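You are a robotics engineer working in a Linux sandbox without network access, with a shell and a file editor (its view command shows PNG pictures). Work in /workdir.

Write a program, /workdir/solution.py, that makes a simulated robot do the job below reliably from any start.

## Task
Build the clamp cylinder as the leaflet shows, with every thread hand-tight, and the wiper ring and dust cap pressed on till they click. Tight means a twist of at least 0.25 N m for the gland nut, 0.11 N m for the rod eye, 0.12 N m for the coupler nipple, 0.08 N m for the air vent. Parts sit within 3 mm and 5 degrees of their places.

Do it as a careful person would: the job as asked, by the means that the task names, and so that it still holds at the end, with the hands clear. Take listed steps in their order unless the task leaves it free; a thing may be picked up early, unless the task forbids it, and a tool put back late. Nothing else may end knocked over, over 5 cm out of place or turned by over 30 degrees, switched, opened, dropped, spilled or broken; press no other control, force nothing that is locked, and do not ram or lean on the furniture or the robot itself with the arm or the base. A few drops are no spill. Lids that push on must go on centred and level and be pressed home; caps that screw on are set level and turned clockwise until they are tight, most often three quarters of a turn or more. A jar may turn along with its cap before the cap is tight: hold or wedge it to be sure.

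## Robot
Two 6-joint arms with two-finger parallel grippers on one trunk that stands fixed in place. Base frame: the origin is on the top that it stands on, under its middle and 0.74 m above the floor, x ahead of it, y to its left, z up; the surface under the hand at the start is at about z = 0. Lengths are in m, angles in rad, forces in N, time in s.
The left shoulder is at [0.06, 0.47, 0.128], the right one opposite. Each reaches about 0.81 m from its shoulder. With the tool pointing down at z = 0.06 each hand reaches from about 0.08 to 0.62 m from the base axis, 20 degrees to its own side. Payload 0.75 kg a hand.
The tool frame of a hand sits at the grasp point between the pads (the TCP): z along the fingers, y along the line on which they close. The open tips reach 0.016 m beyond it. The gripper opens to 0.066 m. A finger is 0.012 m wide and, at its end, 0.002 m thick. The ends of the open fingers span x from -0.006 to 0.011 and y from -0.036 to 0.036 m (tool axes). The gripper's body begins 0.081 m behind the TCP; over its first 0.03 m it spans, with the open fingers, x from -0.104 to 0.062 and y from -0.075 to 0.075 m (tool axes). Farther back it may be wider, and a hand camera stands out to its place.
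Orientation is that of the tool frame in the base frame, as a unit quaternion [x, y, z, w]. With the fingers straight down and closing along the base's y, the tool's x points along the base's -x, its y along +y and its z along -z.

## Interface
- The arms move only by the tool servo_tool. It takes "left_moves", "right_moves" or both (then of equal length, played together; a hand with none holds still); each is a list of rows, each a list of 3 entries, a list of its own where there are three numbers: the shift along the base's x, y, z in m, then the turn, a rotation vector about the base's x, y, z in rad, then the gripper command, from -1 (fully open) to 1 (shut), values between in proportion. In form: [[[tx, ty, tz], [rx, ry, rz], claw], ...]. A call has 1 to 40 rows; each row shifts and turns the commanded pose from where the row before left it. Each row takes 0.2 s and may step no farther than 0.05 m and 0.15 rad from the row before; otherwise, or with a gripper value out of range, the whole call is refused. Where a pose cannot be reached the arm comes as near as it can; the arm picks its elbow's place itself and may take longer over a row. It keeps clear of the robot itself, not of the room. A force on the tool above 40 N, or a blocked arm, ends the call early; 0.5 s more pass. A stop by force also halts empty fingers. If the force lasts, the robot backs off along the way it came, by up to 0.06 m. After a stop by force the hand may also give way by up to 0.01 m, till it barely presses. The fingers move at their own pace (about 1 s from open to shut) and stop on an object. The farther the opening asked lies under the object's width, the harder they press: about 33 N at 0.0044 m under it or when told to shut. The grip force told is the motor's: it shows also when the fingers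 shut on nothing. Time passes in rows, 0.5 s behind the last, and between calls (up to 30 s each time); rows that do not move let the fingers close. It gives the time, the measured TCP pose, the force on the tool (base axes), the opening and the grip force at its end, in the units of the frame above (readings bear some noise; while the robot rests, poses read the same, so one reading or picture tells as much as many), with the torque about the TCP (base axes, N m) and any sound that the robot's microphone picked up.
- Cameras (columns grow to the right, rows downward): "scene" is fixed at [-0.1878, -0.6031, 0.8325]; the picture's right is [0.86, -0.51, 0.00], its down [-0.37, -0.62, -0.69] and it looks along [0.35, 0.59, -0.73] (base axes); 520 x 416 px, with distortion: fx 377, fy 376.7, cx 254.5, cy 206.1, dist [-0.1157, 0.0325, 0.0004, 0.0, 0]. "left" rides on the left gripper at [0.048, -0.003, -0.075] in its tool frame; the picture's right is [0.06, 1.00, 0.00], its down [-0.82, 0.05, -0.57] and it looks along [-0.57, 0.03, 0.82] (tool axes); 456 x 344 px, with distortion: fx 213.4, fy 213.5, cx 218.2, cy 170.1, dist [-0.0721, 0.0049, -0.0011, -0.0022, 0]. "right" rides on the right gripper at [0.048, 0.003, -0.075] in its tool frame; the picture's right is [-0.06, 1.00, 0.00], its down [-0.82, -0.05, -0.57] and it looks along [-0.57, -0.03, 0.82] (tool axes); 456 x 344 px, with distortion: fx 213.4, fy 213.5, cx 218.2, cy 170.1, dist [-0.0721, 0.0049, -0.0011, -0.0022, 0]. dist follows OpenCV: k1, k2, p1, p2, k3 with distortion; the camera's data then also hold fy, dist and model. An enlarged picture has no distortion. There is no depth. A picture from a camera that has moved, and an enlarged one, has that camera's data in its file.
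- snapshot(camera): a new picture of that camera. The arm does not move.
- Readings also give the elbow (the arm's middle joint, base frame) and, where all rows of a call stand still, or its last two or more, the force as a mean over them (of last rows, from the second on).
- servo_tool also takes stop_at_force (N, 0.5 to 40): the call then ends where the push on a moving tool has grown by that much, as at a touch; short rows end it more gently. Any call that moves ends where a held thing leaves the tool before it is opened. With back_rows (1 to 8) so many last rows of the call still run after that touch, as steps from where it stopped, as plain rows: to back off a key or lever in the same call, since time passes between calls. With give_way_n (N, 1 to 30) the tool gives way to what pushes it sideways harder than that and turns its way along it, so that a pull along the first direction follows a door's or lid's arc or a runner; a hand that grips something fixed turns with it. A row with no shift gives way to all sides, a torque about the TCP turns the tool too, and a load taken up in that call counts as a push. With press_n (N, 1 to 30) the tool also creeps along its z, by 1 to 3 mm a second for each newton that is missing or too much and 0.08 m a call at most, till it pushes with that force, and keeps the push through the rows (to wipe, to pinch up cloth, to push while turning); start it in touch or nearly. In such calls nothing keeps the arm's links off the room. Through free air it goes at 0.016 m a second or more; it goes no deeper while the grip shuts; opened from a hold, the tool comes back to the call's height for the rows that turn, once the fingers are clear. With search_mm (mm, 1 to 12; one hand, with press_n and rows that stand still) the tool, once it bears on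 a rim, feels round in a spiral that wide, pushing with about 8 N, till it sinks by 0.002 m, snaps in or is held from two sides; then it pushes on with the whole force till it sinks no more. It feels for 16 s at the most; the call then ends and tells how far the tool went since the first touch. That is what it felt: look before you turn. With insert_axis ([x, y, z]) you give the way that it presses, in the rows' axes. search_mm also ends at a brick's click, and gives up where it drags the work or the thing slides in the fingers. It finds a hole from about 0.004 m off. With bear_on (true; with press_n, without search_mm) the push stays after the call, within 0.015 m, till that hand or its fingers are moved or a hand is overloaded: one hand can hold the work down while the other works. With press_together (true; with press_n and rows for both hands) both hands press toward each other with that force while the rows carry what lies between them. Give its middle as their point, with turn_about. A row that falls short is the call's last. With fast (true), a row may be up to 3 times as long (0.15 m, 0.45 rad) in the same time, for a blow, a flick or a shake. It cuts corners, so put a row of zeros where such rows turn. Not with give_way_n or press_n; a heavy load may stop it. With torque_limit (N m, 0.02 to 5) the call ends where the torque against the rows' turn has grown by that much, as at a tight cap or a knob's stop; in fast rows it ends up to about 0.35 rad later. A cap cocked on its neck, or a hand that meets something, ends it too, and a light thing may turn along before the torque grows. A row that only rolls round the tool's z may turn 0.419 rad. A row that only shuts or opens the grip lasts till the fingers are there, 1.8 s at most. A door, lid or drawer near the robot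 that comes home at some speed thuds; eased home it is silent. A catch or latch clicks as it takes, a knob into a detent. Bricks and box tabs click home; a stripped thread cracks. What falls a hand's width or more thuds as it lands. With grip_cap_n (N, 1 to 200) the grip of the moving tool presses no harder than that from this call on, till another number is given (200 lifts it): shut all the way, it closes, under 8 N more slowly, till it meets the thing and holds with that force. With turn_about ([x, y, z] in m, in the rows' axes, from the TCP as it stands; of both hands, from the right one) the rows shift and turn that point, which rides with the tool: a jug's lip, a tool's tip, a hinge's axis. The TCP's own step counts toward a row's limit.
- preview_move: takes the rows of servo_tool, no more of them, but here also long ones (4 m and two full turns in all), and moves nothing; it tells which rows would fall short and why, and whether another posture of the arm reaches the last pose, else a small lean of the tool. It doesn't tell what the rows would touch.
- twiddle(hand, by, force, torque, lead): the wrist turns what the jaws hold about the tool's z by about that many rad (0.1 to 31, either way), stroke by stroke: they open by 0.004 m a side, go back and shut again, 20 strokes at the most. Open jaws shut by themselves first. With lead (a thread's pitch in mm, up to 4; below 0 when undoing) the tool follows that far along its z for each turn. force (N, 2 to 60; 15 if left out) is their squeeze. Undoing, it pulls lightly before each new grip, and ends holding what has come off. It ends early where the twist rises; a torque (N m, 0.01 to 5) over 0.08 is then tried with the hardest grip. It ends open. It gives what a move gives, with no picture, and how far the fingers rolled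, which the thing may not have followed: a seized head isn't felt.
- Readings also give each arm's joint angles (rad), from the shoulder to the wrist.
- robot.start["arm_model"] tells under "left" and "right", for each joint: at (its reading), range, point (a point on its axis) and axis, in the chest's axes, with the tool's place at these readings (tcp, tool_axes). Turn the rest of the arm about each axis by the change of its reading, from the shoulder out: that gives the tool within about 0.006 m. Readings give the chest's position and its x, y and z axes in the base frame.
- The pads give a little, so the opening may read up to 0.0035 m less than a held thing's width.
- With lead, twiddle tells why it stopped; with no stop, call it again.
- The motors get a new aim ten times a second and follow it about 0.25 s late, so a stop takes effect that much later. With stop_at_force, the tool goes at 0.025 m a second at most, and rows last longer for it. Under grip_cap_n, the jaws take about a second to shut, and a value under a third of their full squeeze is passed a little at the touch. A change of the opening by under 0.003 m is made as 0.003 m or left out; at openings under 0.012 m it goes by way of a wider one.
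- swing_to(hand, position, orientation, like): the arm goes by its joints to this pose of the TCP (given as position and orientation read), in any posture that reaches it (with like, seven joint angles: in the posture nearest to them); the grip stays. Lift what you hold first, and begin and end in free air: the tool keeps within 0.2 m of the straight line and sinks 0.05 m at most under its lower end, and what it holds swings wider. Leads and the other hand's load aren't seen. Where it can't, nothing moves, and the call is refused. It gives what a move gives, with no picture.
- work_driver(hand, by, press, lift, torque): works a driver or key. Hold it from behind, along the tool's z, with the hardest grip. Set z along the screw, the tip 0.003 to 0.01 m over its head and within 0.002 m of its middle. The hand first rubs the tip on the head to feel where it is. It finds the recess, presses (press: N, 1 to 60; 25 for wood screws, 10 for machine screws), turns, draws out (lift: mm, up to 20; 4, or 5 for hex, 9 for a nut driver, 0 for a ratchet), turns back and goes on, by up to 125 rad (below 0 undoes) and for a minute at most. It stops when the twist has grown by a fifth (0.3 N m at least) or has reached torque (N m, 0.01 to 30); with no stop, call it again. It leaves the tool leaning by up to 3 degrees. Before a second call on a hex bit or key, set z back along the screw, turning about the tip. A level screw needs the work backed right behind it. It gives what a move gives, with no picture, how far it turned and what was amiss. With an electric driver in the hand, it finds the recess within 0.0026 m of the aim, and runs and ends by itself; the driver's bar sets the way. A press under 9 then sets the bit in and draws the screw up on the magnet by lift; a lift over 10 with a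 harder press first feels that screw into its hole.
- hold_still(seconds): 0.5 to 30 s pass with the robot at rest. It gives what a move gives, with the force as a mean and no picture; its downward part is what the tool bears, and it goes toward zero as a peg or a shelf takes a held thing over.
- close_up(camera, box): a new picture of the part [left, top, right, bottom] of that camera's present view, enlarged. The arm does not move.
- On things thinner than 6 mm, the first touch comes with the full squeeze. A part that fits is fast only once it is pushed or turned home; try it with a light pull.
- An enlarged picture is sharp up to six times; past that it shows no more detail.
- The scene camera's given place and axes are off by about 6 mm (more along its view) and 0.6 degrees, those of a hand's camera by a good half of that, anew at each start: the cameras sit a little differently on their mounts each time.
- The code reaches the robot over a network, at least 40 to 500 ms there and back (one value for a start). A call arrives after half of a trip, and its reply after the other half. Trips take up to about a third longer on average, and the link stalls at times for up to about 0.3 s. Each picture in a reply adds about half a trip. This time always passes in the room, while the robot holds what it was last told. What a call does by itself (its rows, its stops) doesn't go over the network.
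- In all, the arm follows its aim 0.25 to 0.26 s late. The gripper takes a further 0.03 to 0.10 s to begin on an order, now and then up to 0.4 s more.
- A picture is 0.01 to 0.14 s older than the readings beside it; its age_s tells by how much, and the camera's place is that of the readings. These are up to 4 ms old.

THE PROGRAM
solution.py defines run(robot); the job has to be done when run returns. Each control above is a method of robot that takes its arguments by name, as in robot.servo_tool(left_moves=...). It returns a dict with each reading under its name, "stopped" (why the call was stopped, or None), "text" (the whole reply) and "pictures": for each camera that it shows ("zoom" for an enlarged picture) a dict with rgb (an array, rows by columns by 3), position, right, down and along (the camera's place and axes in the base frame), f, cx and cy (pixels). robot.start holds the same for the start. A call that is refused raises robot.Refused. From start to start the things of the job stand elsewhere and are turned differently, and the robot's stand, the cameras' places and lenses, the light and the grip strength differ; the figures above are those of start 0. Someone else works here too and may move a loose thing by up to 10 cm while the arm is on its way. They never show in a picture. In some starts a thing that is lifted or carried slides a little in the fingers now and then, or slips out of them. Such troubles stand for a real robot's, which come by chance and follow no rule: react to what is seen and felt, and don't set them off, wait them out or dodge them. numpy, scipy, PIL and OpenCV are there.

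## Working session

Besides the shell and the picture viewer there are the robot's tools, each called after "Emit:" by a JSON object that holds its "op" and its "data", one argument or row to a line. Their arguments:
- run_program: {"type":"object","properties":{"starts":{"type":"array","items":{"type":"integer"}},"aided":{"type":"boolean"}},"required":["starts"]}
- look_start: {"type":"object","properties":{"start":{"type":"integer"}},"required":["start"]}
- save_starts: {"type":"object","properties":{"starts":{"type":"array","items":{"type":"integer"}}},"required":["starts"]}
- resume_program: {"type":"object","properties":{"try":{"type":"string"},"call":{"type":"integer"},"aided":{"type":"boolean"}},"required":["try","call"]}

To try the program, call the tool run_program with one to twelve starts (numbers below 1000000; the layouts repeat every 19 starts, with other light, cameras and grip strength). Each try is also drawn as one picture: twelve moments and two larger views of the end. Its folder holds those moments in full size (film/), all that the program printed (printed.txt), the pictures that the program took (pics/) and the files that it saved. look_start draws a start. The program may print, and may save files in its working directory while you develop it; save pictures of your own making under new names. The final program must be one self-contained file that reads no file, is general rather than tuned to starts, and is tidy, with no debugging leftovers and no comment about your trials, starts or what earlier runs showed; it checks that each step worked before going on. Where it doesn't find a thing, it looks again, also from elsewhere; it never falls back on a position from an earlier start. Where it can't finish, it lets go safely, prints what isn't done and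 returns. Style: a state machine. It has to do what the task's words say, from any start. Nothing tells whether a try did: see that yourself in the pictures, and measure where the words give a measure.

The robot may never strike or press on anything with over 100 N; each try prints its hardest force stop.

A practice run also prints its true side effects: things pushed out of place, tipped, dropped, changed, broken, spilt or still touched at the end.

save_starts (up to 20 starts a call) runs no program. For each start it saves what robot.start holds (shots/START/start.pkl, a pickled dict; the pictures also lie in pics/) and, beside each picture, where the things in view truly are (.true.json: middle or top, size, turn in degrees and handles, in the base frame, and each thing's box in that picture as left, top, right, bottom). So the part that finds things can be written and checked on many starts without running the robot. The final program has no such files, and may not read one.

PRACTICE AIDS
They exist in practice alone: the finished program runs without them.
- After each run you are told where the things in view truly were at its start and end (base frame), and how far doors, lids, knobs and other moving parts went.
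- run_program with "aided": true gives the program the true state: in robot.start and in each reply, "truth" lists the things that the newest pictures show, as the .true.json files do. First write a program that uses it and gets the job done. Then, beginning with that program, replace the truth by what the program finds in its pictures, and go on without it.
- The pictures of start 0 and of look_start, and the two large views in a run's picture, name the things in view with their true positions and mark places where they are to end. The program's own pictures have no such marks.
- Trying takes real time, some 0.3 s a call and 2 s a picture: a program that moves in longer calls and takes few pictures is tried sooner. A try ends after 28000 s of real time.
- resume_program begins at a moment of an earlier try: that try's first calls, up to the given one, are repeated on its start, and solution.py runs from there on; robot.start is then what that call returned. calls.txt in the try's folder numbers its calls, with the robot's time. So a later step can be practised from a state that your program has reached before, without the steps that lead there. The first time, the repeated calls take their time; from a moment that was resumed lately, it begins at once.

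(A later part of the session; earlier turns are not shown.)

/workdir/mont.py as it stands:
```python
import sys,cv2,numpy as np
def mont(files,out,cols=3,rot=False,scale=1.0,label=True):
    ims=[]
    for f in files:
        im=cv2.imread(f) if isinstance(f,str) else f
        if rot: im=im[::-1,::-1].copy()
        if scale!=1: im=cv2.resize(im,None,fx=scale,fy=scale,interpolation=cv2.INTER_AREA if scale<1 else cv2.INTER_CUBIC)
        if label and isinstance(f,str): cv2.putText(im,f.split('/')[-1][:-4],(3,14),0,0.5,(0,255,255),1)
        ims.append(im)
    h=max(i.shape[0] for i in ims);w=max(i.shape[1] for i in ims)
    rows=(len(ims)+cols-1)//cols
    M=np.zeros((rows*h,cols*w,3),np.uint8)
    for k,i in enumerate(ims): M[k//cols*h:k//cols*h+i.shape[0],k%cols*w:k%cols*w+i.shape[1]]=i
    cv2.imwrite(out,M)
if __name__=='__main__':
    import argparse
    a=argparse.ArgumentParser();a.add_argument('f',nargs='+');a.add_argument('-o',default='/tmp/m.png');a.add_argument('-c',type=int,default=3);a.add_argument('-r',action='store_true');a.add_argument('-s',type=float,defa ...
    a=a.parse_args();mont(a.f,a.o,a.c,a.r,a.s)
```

View /workdir/runs/088_start5006/film.png

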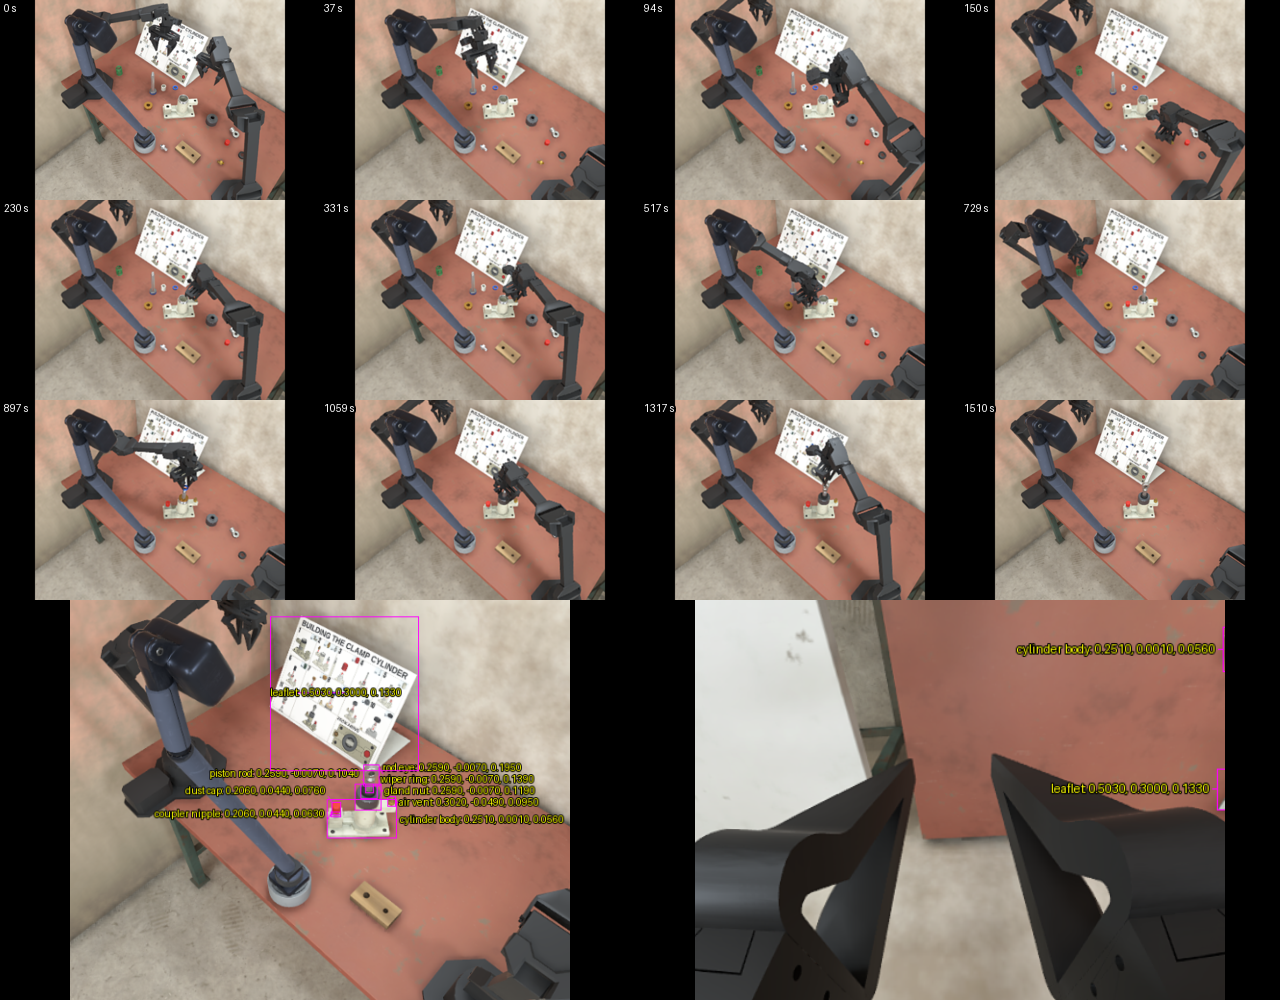

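```bash
cd /workdir/runs/088_start5006; ls pics | grep -v json | wc -l; ls pics | grep -v json | tr '\n' ' '; echo; awk '{print $1,$2,$4}' calls.txt | grep -v servo | tr '\n' ';'; cat pics/$(ls pics | grep json | sed -n 60p) | head -40
```

```text
197
000_left.png 000_right.png 000_scene.png 005_left.png 006_zoom.png 007_zoom.png 009_zoom.png 010_zoom.png 011_zoom.png 012_zoom.png 013_zoom.png 015_zoom.png 017_left.png 018_zoom.png 019_zoom.png 020_zoom.png 022_zoom.png 023_zoom.png 024_zoom.png 027_left.png 028_zoom.png 029_zoom.png 030_zoom.png 031_zoom.png 032_zoom.png 034_zoom.png 035_zoom.png 038_left.png 039_zoom.png 040_zoom.png 041_zoom.png 042_zoom.png 043_zoom.png 045_zoom.png 046_zoom.png 047_zoom.png 048_zoom.png 049_zoom.png 052_left.png 054_left.png 057_left.png 059_left.png 062_left.png 066_right.png 067_zoom.png 070_right.png 072_right.png 075_right.png 077_right.png 080_right.png 082_right.png 086_right.png 088_right.png 092_left.png 093_zoom.png 097_zoom.png 104_zoom.png 107_zoom.png 116_zoom.png 118_zoom.png 125_zoom.png 128_zoom.png 137_zoom.png 140_zoom.png 149_zoom.png 152_zoom.png 153_zoom.png 166_zoom.png 167_zoom.png 178_zoom.png 179_zoom.png 189_zoom.png 190_zoom.png 206_zoom.png 207_zoom.png 219_zoom.png 220_zoom.png 224_zoom.png 231_zoom.png 234_zoom.png 243_zoom.png 245_zoom.png 252_zoom.png 254_zoom.png 264_zoom.png 266_zoom.png 272_zoom.png 274_zoom.png 275_zoom.png 287_zoom.png 288_zoom.png 299_zoom.png 300_zoom.png 312_zoom.png 313_zoom.png 323_zoom.png 324_zoom.png 338_zoom.png 339_zoom.png 342_zoom.png 349_zoom.png 351_zoom.png 352_zoom.png 364_zoom.png 365_zoom.png 382_zoom.png 383_zoom.png 386_zoom.png 393_zoom.png 395_zoom.png 396_zoom.png 416_zoom.png 417_zoom.png 420_zoom.png 426_zoom.png 428_zoom.png 429_zoom.png 443_zoom.png 444_zoom.png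 447_zoom.png 454_zoom.png 456_zoom.png 465_zoom.png 468_zoom.png 477_zoom.png 479_zoom.png 480_zoom.png 509_zoom.png 510_zoom.png 513_zoom.png 519_zoom.png 521_zoom.png 522_zoom.png 543_zoom.png 544_zoom.png 546_zoom.png 554_zoom.png 556_zoom.png 557_zoom.png 581_zoom.png 582_zoom.png 585_zoom.png 591_zoom.png 594_zoom.png 595_zoom.png 620_zoom.png 621_zoom.png 632_zoom.png 633_zoom.png 642_zoom.png 643_zoom.png 659_zoom.png 660_zoom.png 672_zoom.png 673_zoom.png 675_zoom.png 681_zoom.png 684_zoom.png 685_zoom.png 705_zoom.png 706_zoom.png 718_zoom.png 719_zoom.png 721_zoom.png 727_zoom.png 733_right.png 734_zoom.png 736_zoom.png 742_zoom.png 744_zoom.png 752_zoom.png 754_zoom.png 760_zoom.png 762_zoom.png 768_zoom.png 775_zoom.png 784_zoom.png 786_zoom.png 792_zoom.png 794_zoom.png 795_zoom.png 805_zoom.png 806_zoom.png 818_zoom.png 819_zoom.png 835_zoom.png 836_zoom.png 847_zoom.png 848_zoom.png 859_zoom.png 860_zoom.png 885_zoom.png 886_zoom.png 915_zoom.png 916_zoom.png 938_zoom.png 939_zoom.png 
4 11.7 snapshot;5 11.9 close_up;6 13.5 close_up;7 15.0 close_up;8 15.8 close_up;9 17.1 close_up;10 18.4 close_up;11 19.8 close_up;12 20.1 close_up;14 23.1 snapshot;15 23.3 close_up;16 24.5 close_up;17 26.0 close_up;18 27.4 close_up;19 28.5 close_up;20 28.8 close_up;22 31.9 snapshot;23 32.1 close_up;24 33.6 close_up;25 35.2 close_up;26 35.9 close_up;27 37.2 close_up;28 38.1 close_up;29 39.0 close_up;31 45.3 snapshot;32 45.5 close_up;33 46.7 close_up;34 47.8 close_up;35 49.3 close_up;36 50.4 close_up;37 51.9 close_up;38 52.6 close_up;39 53.0 close_up;40 53.2 close_up;41 53.8 close_up;43 57.0 snapshot;45 61.1 snapshot;47 64.3 snapshot;49 68.0 snapshot;51 71.7 snapshot;54 81.9 snapshot;55 82.6 close_up;57 87.1 snapshot;59 91.2 snapshot;61 93.7 snapshot;63 96.5 snapshot;65 100.1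 snapshot;67 103.9 snapshot;70 114.6 snapshot;72 117.6 snapshot;75 127.8 snapshot;76 128.0 close_up;79 138.0 close_up;85 145.1 close_up;87 149.8 close_up;95 158.3 close_up;97 166.1 close_up;103 173.1 close_up;105 181.9 close_up;114 190.9 close_up;116 194.9 close_up;125 204.2 close_up;127 211.9 close_up;128 212.3 close_up;140 238.5 close_up;141 239.4 close_up;150 258.7 close_up;151 259.6 close_up;160 281.0 close_up;161 281.9 close_up;175 317.0 close_up;176 317.9 close_up;187 343.6 close_up;188 344.1 close_up;191 357.8 close_up;198 366.7 close_up;200 375.7 close_up;209 385.2 close_up;211 394.6 close_up;217 401.4 close_up;219 409.9 close_up;228 418.6 close_up;230 422.9 close_up;236 430.2 close_up;238 435.6 close_up;239 435.9 close_up;250 463.0 close_up;251 463.6 close_up;261 487.2 close_up;262 487.9 close_up;273 511.3 close_up;274 511.9 close_up;283 532.1 close_up;284 532.7 close_up;297 566.4 close_up;298 567.0 close_up;301 577.3 close_up;307 584.2 close_up;309 590.0 close_up;310 590.3 close_up;322 607.5 close_up;323 608.2 close_up;339 626.7 close_up;340 627.3 close_up;343 637.8 close_up;349 645.6 close_up;351 652.8 close_up;352 653.5 close_up;372 676.8 close_up;373 677.8 close_up;375 686.9 close_up;381 693.8 close_up;383 701.9 close_up;384 702.1 close_up;398 720.2 close_up;399 721.2 close_up;401 728.9 close_up;408 736.8 close_up;410 745.0 close_up;419 754.6 close_up;422 766.2 close_up;430 775.6 close_up;432 783.1 close_up;433 783.4 close_up;461 812.9 close_up;462 813.9 close_up;465 830.0 close_up;471 837.5 close_up;473 847.7 close_up;474 848.0 close_up;494 870.7 close_up;495 871.6 close_up;497 878.9 close_up;505 887.5 close_up;507 894.8 close_up;508 895.1 close_up;531 921.5 close_up;532 922.5 close_up;535 932.4 close_up;541 940.0 close_up;543 949.9 close_up;544 950.2 close_up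;569 988.7 close_up;570 989.7 close_up;580 1013.1 close_up;581 1014.1 close_up;590 1038.3 close_up;591 1039.3 close_up;606 1070.3 close_up;607 1071.3 close_up;619 1096.6 close_up;620 1097.6 close_up;622 1103.5 close_up;628 1110.8 close_up;630 1116.8 close_up;631 1117.1 close_up;651 1142.2 close_up;652 1143.3 close_up;664 1158.8 close_up;665 1159.9 close_up;667 1167.2 close_up;673 1174.4 close_up;678 1185.0 snapshot;679 1185.2 close_up;681 1191.6 close_up;687 1198.8 close_up;689 1206.0 close_up;697 1214.1 close_up;699 1218.2 close_up;705 1225.3 close_up;707 1232.1 close_up;713 1240.2 close_up;719 1258.1 close_up;728 1276.9 close_up;730 1282.2 close_up;736 1289.3 close_up;738 1296.6 close_up;739 1297.1 close_up;748 1317.3 close_up;749 1318.4 close_up;761 1338.1 close_up;762 1339.2 close_up;778 1362.9 close_up;779 1364.0 close_up;790 1381.7 close_up;791 1382.7 close_up;801 1399.4 close_up;802 1400.5 close_up;827 1431.5 close_up;828 1432.6 close_up;856 1472.9 close_up;857 1474.0 close_up;879 1504.0 close_up;880 1504.9 close_up;{"position": [0.2059, -0.1347, 0.0735], "right": [0.9967, -0.0589, 0.0562], "down": [-0.0614, -0.0897, 0.9941], "along": [-0.0535, -0.9943, -0.093], "f": 797.2, "cx": 256.9, "cy": 621.8, "age_s": 0.029}
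```

```bash
cd /workdir; cat src/70_plan.py
```

```text
# ---------------------------------------------------------------- planning

YAWS = np.arange(24) * PI / 12
LEANS = (-0.6, -0.3, 0, 0.3)


def stands(pose):
    return pose[2, 2] > 0.9


class Grasp:
    """A way for an arm to take a part at some pose.

    The hand has a yaw and a lean, and leans back by turn before it sets the part down.
    It holds the part at its waist or middle, or off that along the part's axis.
    """

    def __init__(self, arm, part, pose, yaw, lean=0.0, turn=0.0, off=0.0):
        self.arm, self.part, self.pose = arm, part, pose
        self.yaw, self.lean, self.turn, self.off = yaw, lean, turn, off
        rotation = pointing(yaw, lean)
        sideways = abs(rotation[:, 1] @ pose[:3, 2]) < 0.5
        at_waist = stands(pose) or part.flats and sideways
        middle = carry(pose, Z * off + (Z * part.waist if at_waist and not off else part.centre))
        aside = 0.7 * MM if part.torque and stands(pose) else 2.5 * MM
        tool = frame(middle - rotation @ [aside, 0, TIP - part.depth], rotation)
        heights = carry(pose, part.points)[:, 2]
        self.tool = raised(tool, max(0, heights.min() + 1.5 * MM - carry(tool, FINGER_SKINS[0])[:, 2].min()))
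        self.local = inverse(self.tool) @ pose
        self.rise = max(40 * MM, heights.max() + TIP + 8 * MM - self.tool[2, 3])
        self.width = 2 * np.abs(part.between_pads(self.local)).max()
        self.gap, self.ease = OPEN, -np.inf


def holding(local, yaw, lean, axis):
    """The hand's rotation, near some yaw and lean, that puts the held part's axis along axis."""
    rotation = pointing(yaw, lean)
    return aligning(rotation @ local[:3, 2], axis) @ rotation


class Planner:
    """Chooses arms, grasps and stopovers on the table."""

    def __init__(self, world):
        self.world = world
        self.failed = []        # poses of the hand at which something went wrong
        self.carried = []       # the parts that have been moved without being turned

    def obstacles(self, without):
        return self.world.bodies(without) + [WALLS]

    def ease(self, arm, tool, heights, gap, obstacles):
        """How easily the hand passes some heights above a pose: at best 1, and -inf if it can't."""
        postures = [arm.solve(raised(tool, height)) for height in heights]
        if any(q is None for q in postures) or np.ptp(postures, axis=0).max() > 1:
            return -np.inf
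        points, room = hand_skin(gap), 2 * carry(tool, PALM_SKIN)[:, 2].min()
        for q in postures:
            room = min(room, arm.room(q, points, obstacles))
            if room < 0:
                return -np.inf
        failures = sum(norm(difference(tool, old) * [9, 9, 9, 1, 1, 1]) < 0.5 for old in self.failed)
        return min(room / 0.008 - 0.5, 0.9 + room / 0.3) - max(map(arm.strain, postures)) - 0.5 * failures

    def grasp(self, arm, part, pose, leans=(0,), turn=0.0):
        """The easiest grasp of a part at some pose that is square to it."""
        if abs(pose[2, 2]) < 0.9:
            yaws = heading(-pose[:3, 2]) + np.arange(1 if turn else 4) * PI / 2
        elif part.flats:
            yaws = heading(pose[:3, 0]) + np.arange(part.flats) * 2 * PI / part.flats
        else:
            yaws = YAWS
        return self.easiest([Grasp(arm, part, pose, yaw, lean, turn) for yaw in yaws for lean in leans])

    def easiest(self, grasps, spares=(20 * MM, 10 * MM)):
        """The easiest of some grasps of a part, with the opening that it needs."""
        part = grasps[0].part
        obstacles = self.obstacles([part])
        for grasp in grasps:
            if grasp.width > 60 * MM or grasp.arm.solve(grasp.tool) is None \
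                    or clearance(carry(grasp.tool, PALM_SKIN), [(part.shape, grasp.pose)]) < 2 * MM:
                continue
            for spare in spares:
                gap = min(grasp.width + spare, OPEN)
                ease = self.ease(grasp.arm, grasp.tool, np.linspace(0, grasp.rise, 3), gap, obstacles)
                ease -= 30 * (20 * MM - spare)
                if ease > grasp.ease:
                    grasp.ease, grasp.gap = ease, gap
                if ease > 0.6:
                    break
            grasp.ease -= 0.4 * abs(grasp.lean) * (not grasp.turn) + 0.5 * abs(grasp.local[1, 2])
        return max(grasps, key=lambda grasp: grasp.ease)

    def turning(self, arm, part, pose):
        return self.grasp(arm, part, pose, [0.87], PI / 2)

    # mounting

    def assembly(self):
        base = self.world.base
        return [base] + [part for part in self.world.parts if part.parent is base]

    def over_port(self, part, local, yaw, height):
        """The tool's pose that holds a part upright, its foot at some height on its way."""
        rotation = holding(local, yaw, 0, Z)
        foot = carry(self.world.base.pose, part.port + Z * height)
        return frame(foot - rotation @ local[:3, 3], rotation)

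    def mounting(self, arm, part, local):
        """The ease and the yaw of the best way down; a thread starts where the hand can turn far."""
        obstacles, options = self.obstacles(self.assembly()), []
        heights = np.linspace(0, part.rims[0] + 10 * MM - part.entry, 3)
        for yaw in YAWS:
            tool = self.over_port(part, local, yaw, part.entry)
            ease = self.ease(arm, tool, heights, part.width, obstacles)
            if part.torque and ease > -np.inf:
                ease += 0.15 * (self.free_roll(arm, arm.solve(tool), 1) - 5)
            options.append((ease, yaw))
        return max(options)

    def seated(self, arm, part, turning=False):
        """The grasp of a part in its place that is nearest at hand, or that can turn it farthest.

        A hexagon is taken off its flats only where there is little room to turn.
        On a cocked ring, one finger comes over the high side.
        """
        obstacles, place, options = self.obstacles(self.assembly()), part.pose[:3, 3], []
        place = place + Z * part.sinks * max(0, BARREL_TOP + MM + part.depth - part.waist - place[2])
        for step in range(0, 24, 12 if part.flats == 2 else 1):
            yaw = heading(part.pose[:3, 0]) + YAWS[step]
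            grasp = Grasp(arm, part, frame(place, rot(Z * yaw)), yaw)
            q = arm.solve(grasp.tool)
            if q is not None and arm.room(q, hand_skin(part.width + 16 * MM), obstacles) > 0:
                merit = 0 if turning else -1.2 * abs(q[5] - arm.q[5])
                if part.tips:
                    merit += 30 * max(0, abs(grasp.tool[:3, 1] @ part.pose[:3, 2]) - 0.1)
                if turning or part.flats == 6:
                    merit += self.free_roll(arm, q, 1) * (0.6 if step * part.flats % 24 else 1)
                options.append((merit, yaw, grasp))
        if not options:
            raise Trouble(f"the {part} is out of reach in its place")
        return max(options)[2]

    def free_roll(self, arm, q, way):
        """How far the hand can turn from a posture, clockwise (1) or back (-1)."""
        obstacles, points, tool = self.obstacles(self.assembly()), hand_skin(OPEN), arm.tool_at(q)
        limit, angle = (2.8 if way > 0 else 2.95) - way * q[5], 0.1
        while angle < limit + 0.05:
            spare = clearance(carry(tool @ spin(way * angle), points), obstacles, 0.06) - 5 * MM
            if spare < 0:
                break
            angle += max(0.05, spare / 0.125)
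        return max(0, min(angle - 0.05, limit))

    # stopovers

    def free_cells(self, part, arms):
        """Places on the table with room around them that suit the arms, the best first."""
        cells = grid(np.arange(-0.01, 0.5, 0.015), np.arange(-0.5, 0.5, 0.015), [0.01])
        room = gaps(cells, self.obstacles([part])) - part.size[:2].max() / 2
        merit = np.minimum(room, 0.06) - 0.04 * norm(cells - part.middle, axis=1)
        merit -= 0.3 * np.maximum(0.13 - cells[:, 0], 0)        # the table's edge is behind
        for arm in arms:
            reach = norm((cells - arm.shoulder)[:, :2], axis=1)
            merit -= 0.2 * np.maximum(abs(reach - 0.34) - 0.07, 0) + (reach > 0.57)
        merit[room < 12 * MM] = -1
        while merit.max() > -0.5:
            cell = cells[merit.argmax()]
            merit[norm(cells - cell, axis=1) < 0.04] = -1
            yield cell

    def laying(self, grasp, local, cell, yaw):
        """The tool's pose that sets a part down at a cell."""
        part, lean, was = grasp.part, grasp.lean - grasp.turn, angle_between(grasp.pose[:3, 2], Z)
        if grasp.turn:      # a squat part need not be quite upright
            tilt = PI / 2 if was > 2.7 else 0.15 * (part.size[2] < part.size[0])
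            level = -rot(Z * yaw) @ X
        else:               # as it was, or at a better tilt near that
            tilt = min(abs(part.tilts), key=lambda tilt: max(abs(tilt - was), 0.24))
            level = unit(pointing(yaw, lean) @ local[:3, 2] * [1, 1, 0])
        tool = frame(rotation=holding(local, yaw, lean, np.cos(tilt) * Z + np.sin(tilt) * level))
        shift = cell - carry(tool @ local, part.centre)
        shift[2] = -carry(tool @ local, part.points)[:, 2].min()
        return raised(frame(shift) @ tool, self.world.floor(part, frame(cell)))

    def outlook(self, part, pose, fitters):
        """How near a part at some pose is to being mounted; each stopover costs 1."""
        if stands(pose):
            return max([-2] + [min(self.grasp(arm, part, pose).ease, ease) for arm, ease in fitters.items()])
        return max(self.turning(arm, part, pose).ease - (1 if arm in fitters else 1.3)
                   for arm in self.world.arms) - (pose[2, 2] < -0.9)

    def stopover(self, grasp, local, fitters):
        """The merit, cell and hand's yaw of the best place to set a part down for another grasp."""
        arm, part = grasp.arm, grasp.part
        obstacles, best = self.obstacles([part]), (-np.inf, None, None)
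        lists = [self.free_cells(part, {arm, other}) for other in self.world.arms
                 if other in fitters or other is arm]
        cells = (cell for pair in itertools.zip_longest(*lists) for cell in pair if cell is not None)
        for count, cell in enumerate(itertools.islice(cells, 16)):
            options = []
            for yaw in YAWS[::2]:
                tool = self.laying(grasp, local, cell, yaw)
                ease = self.ease(arm, tool, (0, 0.02, 0.05), grasp.width + 16 * MM, obstacles)
                if ease > -np.inf and clearance(carry(tool @ local, part.points), obstacles) > 10 * MM:
                    options.append((ease, yaw, tool @ local))
            options.sort(key=lambda option: -option[0])
            for ease, yaw, laid in options[:1] if options and stands(options[0][2]) else options:
                merit = 0.5 * ease + self.outlook(part, laid, fitters) - 0.02 * count
                if merit > best[0]:
                    best = merit, cell, yaw
            if best[0] > 1.2 - 0.1 * count:
                break
        return best

    def fitters(self, part):
        """The arms that can mount a part, and how easily."""
        local = Grasp(None, part, np.eye(4), 0).local
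        eases = {arm: self.mounting(arm, part, local)[0] for arm in self.world.arms}
        return {arm: ease for arm, ease in eases.items() if ease > max(eases.values()) - 0.5}

    def plan(self, part):
        """The next grasp for a part, if there is any, and whether it is the one that mounts it."""
        fitters, pose, options = self.fitters(part), part.pose, [(-np.inf, None, False)]
        if not fitters:
            raise Trouble(f"no arm can reach the place of the {part}")
        for arm in fitters if stands(pose) else []:
            grasp = self.grasp(arm, part, pose)
            options.append((1.5 * min(grasp.ease, fitters[arm]) + 1, grasp, True))
        for turn, arm in itertools.product([False] if stands(pose) else [True, False], self.world.arms):
            if max(option[0] for option in options) > 1.2 - (not turn and not stands(pose)):
                break
            grasp = self.turning(arm, part, pose) if turn else self.grasp(arm, part, pose, LEANS)
            if grasp.ease > -np.inf:
                merit = self.stopover(grasp, grasp.local, fitters)[0] + grasp.ease - 1
                options.append((merit - (0 if turn else 0.5 * self.carried.count(part)), grasp, False))
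        _, grasp, mounts = max(options, key=lambda option: option[0])
        return grasp or self.freeing(part), mounts

    def freeing(self, part):
        """A grasp for a cornered part: askew or by an end, or else of a loose part beside it."""
        pose, arms = part.pose, self.world.arms
        offs = np.array([0, -0.33, 0.33] if abs(pose[2, 2]) < 0.9 else [0]) * part.size[2]
        ways = grid(heading(pose[:3, 2]) + YAWS, (-0.6, -0.3, 0, 0.4, 0.8), [0], offs)
        grasp = self.easiest([Grasp(arm, part, pose, *way) for arm in arms for way in ways], [8 * MM])
        near = [other for other in self.world.parts if other.spot and other not in [part, *self.carried]
                and norm((other.middle - part.middle)[:2]) < 45 * MM + other.size.max()]
        for other in near if grasp.ease < -0.5 else []:
            options = [self.grasp(arm, other, other.pose, LEANS) for arm in arms]
            grasp = max([grasp] + options, key=lambda grasp: grasp.ease)
        return grasp if grasp.ease > -np.inf else None
```

```bash
cd /workdir/runs/088_start5006/pics; python3 /workdir/mont.py 721_zoom.png 727_zoom.png 733_right.png 734_zoom.png 736_zoom.png 742_zoom.png 744_zoom.png 752_zoom.png 754_zoom.png 760_zoom.png 762_zoom.png 768_zoom.png 775_zoom.png 784_zoom.png 786_zoom.png 792_zoom.png -c 4 -s 0.8 -o /tmp/x.png; for n in 744 752 754 760 762 768 775 784 786; do echo $n $(cat ${n}_zoom.json | cut -c1-170); done; sed -n 705,729p ../calls.txt | tr '\n' ';'
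```

```text
744 {"position": [0.3629, -0.3061, 0.1185], "right": [-0.0897, -0.996, -0.0012], "down": [-0.8022, 0.0715, 0.5928], "along": [-0.5903, 0.0542, -0.8054], "f": 440.5, "cx": 218
752 {"position": [0.3584, -0.3081, 0.1255], "right": [-0.0838, -0.9965, 0.007], "down": [-0.8059, 0.072, 0.5877], "along": [-0.5862, 0.0436, -0.809], "f": 593.3, "cx": 227.6,
754 {"position": [0.404, -0.3048, 0.0744], "right": [-0.0449, -0.9976, 0.0542], "down": [-0.0889, 0.058, 0.9944], "along": [-0.995, 0.0399, -0.0914], "f": 525.1, "cx": 218.7,
760 {"position": [0.4032, -0.3085, 0.061], "right": [-0.0465, -0.9966, 0.0675], "down": [-0.0656, 0.0705, 0.9954], "along": [-0.9968, 0.0419, -0.0686], "f": 674.3, "cx": 214.
762 {"position": [0.3189, -0.2765, 0.1516], "right": [-0.8344, 0.55, -0.0364], "down": [0.5464, 0.8167, -0.1852], "along": [-0.0721, -0.1744, -0.9821], "f": 674.3, "cx": 214.
768 {"position": [0.3309, -0.287, 0.1521], "right": [-0.4526, 0.8912, -0.032], "down": [0.8798, 0.4403, -0.1791], "along": [-0.1455, -0.1093, -0.9833], "f": 674.3, "cx": 214.
775 {"position": [0.3303, -0.3028, 0.1535], "right": [0.0544, 0.9977, -0.0383], "down": [0.9852, -0.0598, -0.1601], "along": [-0.1621, -0.0289, -0.9864], "f": 734.1, "cx": 21
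784 {"position": [0.3258, -0.3089, 0.1813], "right": [0.0524, 0.9981, 0.0308], "down": [0.9864, -0.0469, -0.1575], "along": [-0.1559, 0.0386, -0.987], "f": 1273.8, "cx": 198.
786 {"position": [0.3032, -0.3494, 0.1591], "right": [-0.9983, 0.0592, 0.0067], "down": [0.0521, 0.8122, 0.581], "along": [0.029, 0.5804, -0.8139], "f": 828.5, "cx": 205.7, "
705 1225.3 s close_up;706 1232.0 s servo_tool;707 1232.1 s close_up;708 1233.5 s servo_tool;709 1234.5 s servo_tool;710 1235.6 s servo_tool;711 1237.1 s servo_tool;712 1240.0 s servo_tool;713 1240.2 s close_up;714 1251.1 s servo_tool;715 1252.2 s servo_tool;716 1253.6 s servo_tool;717 1255.0 s servo_tool;718 1258.0 s servo_tool;719 1258.1 s close_up;720 1269.1 s servo_tool;721 1269.9 s servo_tool;722 1270.8 s servo_tool;723 1271.8 s servo_tool;724 1272.7 s servo_tool;725 1273.5 s servo_tool;726 1274.6 s servo_tool;727 1276.8 s servo_tool;728 1276.9 s close_up;729 1282.1 s servo_tool;
```

View /tmp/x.png

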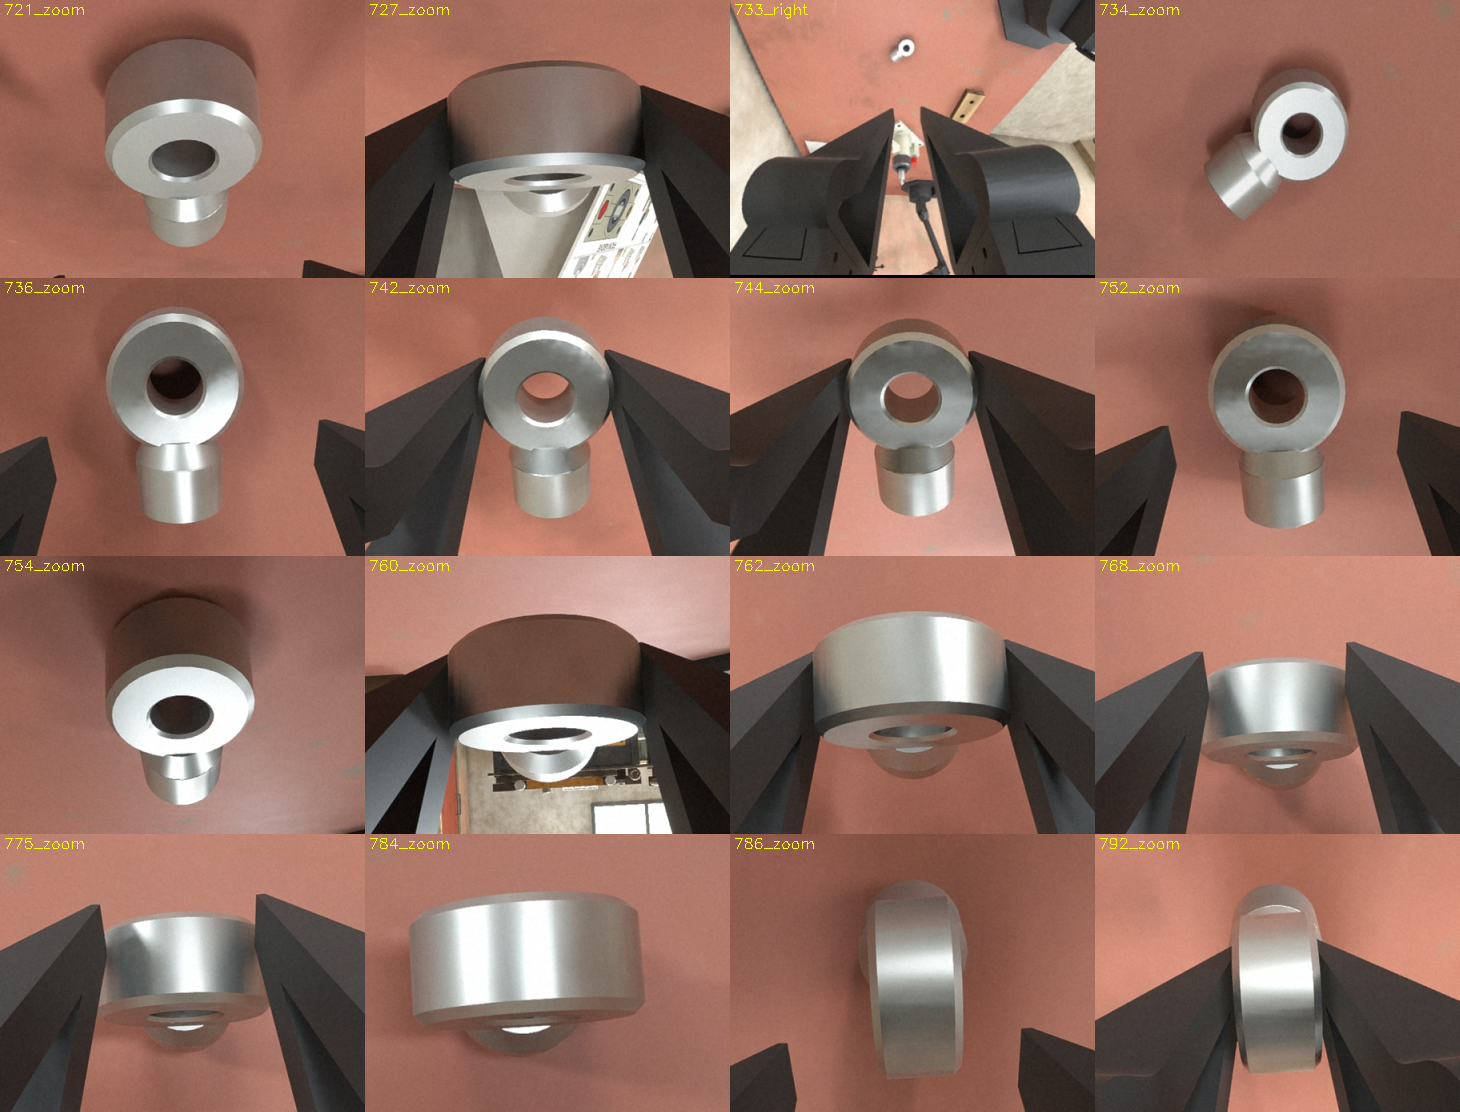

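```bash
cd /workdir/runs; grep -l "passed its limit" */dbg.txt | tail -12; f=$(grep -l "passed its limit" 085*/dbg.txt); n=$(grep -n "passed its limit" $f | head -1 | cut -d: -f1); sed -n "$((n-25)),$((n+30))p" $f | cut -c1-230
```

```text
042_start4/dbg.txt
043_start4/dbg.txt
049_start45/dbg.txt
053_start91/dbg.txt
061_start2006/dbg.txt
069_start2017/dbg.txt
069_start2018/dbg.txt
069_start2020/dbg.txt
070_start3001/dbg.txt
080_start4030/dbg.txt
085_start4018/dbg.txt
   zoom 987 rod eye q0.87 e0.40 n198 [  83.4 -239.4   28.8] 
   zoom 987 rod eye q0.39 e0.17 n218 [  84.7 -223.6   45.9] 
   plan right yaw -2.65 lean 0 turn 0.0 ease 0.27 gap 53.8 mounts False cpu 13.1
== pick rod eye call 987 t1871 [  72.  -245.5    6. ] tilt 30.0
   988 t1887 servo l 35  [312.  476.2 309.1] F 4 -1 4 Tz -0.04 roll -0.084 gap 38.3 0   
   989 t1895 servo r 33  [  85.7 -237.3   85.2] F 1 1 2 Tz -0.06 roll -2.147 gap 54.0 0   
   zoom 990 rod eye q0.58 e0.23 n291 [  82.8 -247.    27. ] [  0.3  -7.4  -1.9  20.3 -34.8  23.9]
   991 t1899 servo r 4  [  82.1 -245.1   58.3] F 1 0 2 Tz -0.02 roll -2.152 gap 54.0 0   
   992 t1900 servo r 2  [  81.4 -243.3   48.9] F -2 2 2 Tz -0.06 roll -2.173 gap 54.2 0   
   993 t1901 servo r 1  [  83.  -245.9   42.5] F 0 0 2 Tz 0.07 roll -2.166 gap 54.2 0   
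     settled True [-1.7  1.6  5.2  4.8  4.1  9.1] -> [-0.1 -1.1 -1.1 -3.8 -0.3  2.6] in 1
   994 t1902 servo r 2 {'grip_cap_n': 200} [  84.6 -246.1   41.9] F -0 2 -1 Tz -0.04 roll -2.168 gap 28.4 33   
   995 t1904 servo r 8  [  84.3 -248.5   79.5] F 1 -0 -5 Tz -0.03 roll -2.166 gap 27.4 33   
   996 HELD rod eye False e [0.13, 0.1, 0.09, 0.09] n [154, 215] [-14.4  -0.1  36.3] axis [ 464.7    3.4 -885.5] change [0. 0. 0. 0. 0. 0.] of 90
== stop_over rod eye call 996 t1904 [  73.  -257.4   43. ] tilt 28.0
   997 t1921 servo r 27  [ 216.7 -237.4   68.3] F 1 -0 1 Tz 0.04 roll -0.019 gap 27.4 33   
== set_down rod eye call 997 t1921 [ 215.8 -243.    30. ] tilt 0.8
   998 HELD rod eye False e [0.1, 0.1, 0.1, 0.09] n [145, 210] [-14.4  -0.1  36.3] axis [ 464.7    3.4 -885.5] change [0. 0. 0. 0. 0. 0.] of 90
   999 t1931 servo r 3  [ 216.6 -238.7   50.4] F -1 1 1 Tz -0.01 roll -0.023 gap 27.4 33   
   1000 t1932 servo r 1  [ 216.4 -242.3   48.4] F 2 0 18 Tz -0.09 roll -0.031 gap 27.5 34   
   1001 t1933 servo r 1  [ 219.  -243.5   45.6] F 2 -6 24 Tz 0.06 roll -0.033 gap 28.4 33   
   1002 t1934 servo r 1  [ 220.5 -242.7   44.9] F 1 -12 30 Tz 0.22 roll -0.031 gap 28.6 33   
   1003 t1935 servo r 1  [ 220.6 -242.5   44.7] F 2 -12 34 Tz 0.28 roll -0.028 gap 28.6 33   
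     settled False [-0.1 -2.7  6.1 -6.   7.9 -4.6] -> [ 4.1 -3.   2.5 -4.9 -7.3 -2.2] in 3
   1004 t1936 servo r 1  [ 220.8 -242.3   44.5] F 2 -13 36 Tz 0.26 roll -0.028 gap 28.6 33   
   1005 t1937 servo r 1  [ 220.7 -242.7   43.9] F 0 0 2 Tz 0.05 roll -0.028 gap 28.6 33 stopped in row 1 (right hand): the force on the tool passed its limit at 40 N (the readings are from after the stop); the commanded pose is no
!! TROUBLE set_down stopped in row 1 (right hand): the force on the tool passed its limit at 40 N (the readings are from after the stop); the commanded pose is now the measured one
== recover rod eye call 1005 t1937 [ 219.4 -248.3    5.7] tilt 0.5
   1006 t1939 servo r 4  [ 220.1 -244.    54.5] F 0 -1 -5 Tz 0.02 roll -0.03 gap 27.2 34   
== stop_over rod eye call 1006 t1939 [ 218.6 -250.    16.2] tilt 0.8
   1007 t1942 servo r 8  [ 219.5 -239.5   68.2] F 1 1 1 Tz 0.03 roll 0.291 gap 27.2 33   
== set_down rod eye call 1007 t1942 [ 216.6 -243.4   29.7] tilt 0.7
   1008 HELD rod eye False e [0.12, 0.09, 0.09, 0.09] n [172, 142] [-14.4  -0.1  36.3] axis [ 464.7    3.4 -885.5] change [0. 0. 0. 0. 0. 0.] of 90
   1009 t1952 servo r 3  [ 218.2 -240.2   49.8] F 0 1 1 Tz -0.01 roll 0.288 gap 27.2 34   
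   1010 t1953 servo r 1  [ 217.8 -241.    45.6] F -0 -1 7 Tz 0.05 roll 0.286 gap 27.2 33   
   1011 t1954 servo r 1  [ 217.8 -241.1   45.5] F -1 -3 14 Tz -0.02 roll 0.286 gap 27.2 34   
   1012 t1955 servo r 1  [ 217.5 -241.4   45.4] F -2 -5 21 Tz -0.03 roll 0.278 gap 27.2 33   
   1013 t1956 servo r 1  [ 217.6 -241.4   45.3] F -4 -8 26 Tz 0.03 roll 0.276 gap 27.2 33   
   1014 t1957 servo r 1  [ 220.6 -243.4   40.7] F -2 -7 24 Tz 0.18 roll 0.279 gap 27.2 33   
   1015 t1958 servo r 1  [ 220.5 -243.4   40.8] F 2 -6 18 Tz 0.22 roll 0.284 gap 27.2 33   
   1016 t1959 servo r 1  [ 220.4 -243.1   40.8] F 3 -6 15 Tz 0.17 roll 0.286 gap 27.2 33   
   1017 t1960 servo r 1  [ 219.  -238.7   40.8] F 4 -2 9 Tz 0.05 roll 0.286 gap 27.2 33   
     settled True [-0.5 -0.   3.2  0.9 -2.6 -0.8] -> [ 0.7  2.3 -1.6  8.5 -7.7 -6. ] in 7
   1018 t1961 servo r 1  [ 219.  -238.7   40.7] F 4 -5 17 Tz 0.06 roll 0.286 gap 27.0 33   
   1019 t1962 servo r 1  [ 219.  -238.6   40.7] F 4 -5 22 Tz 0.04 roll 0.286 gap 27.0 32   
   1020 t1963 servo r 2  [ 215.9 -234.    33.7] F 0 1 2 Tz 0.09 roll 0.286 gap 50.0 0   
   1021 t1965 servo r 8  [ 213.8 -235.8   69.6] F 0 -0 -4 Tz 0.02 roll 0.309 gap 50.0 0   
   zoom 1022 rod eye q0.36 e0.14 n262 [ 223.1 -236.8   26.5] [  7.4   5.8   0.5   2.7  -5.4 -26.4]
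!! TROUBLE set_down the rod eye is not where it was
== recover rod eye call 1022 t1965 
   1023 t1967 servo r 2  [ 214.  -236.2   69.6] F -1 -2 -3 Tz -0.03 roll 0.309 gap 50.0 0   
   1024 t1969 servo r 6  [ 214.2 -235.2   99.3] F -0 -2 -4 Tz 0.03 roll 0.325 gap 50.0 0   
== choose rod eye call 1024 t1969 
   1025 t1972 servo r 9  [ 159.  -294.4  310. ] F 0 1 -2 Tz -0.05 roll 0.024 gap 50.0 0   
   zoom 1027 rod eye q1.02 e0.58 n284 [ 229.1 -227.1   11.8] 
   plan right yaw -1.19 lean 0.87 turn 1.6 ease 0.69 gap 53.8 mounts False cpu 2.6
```

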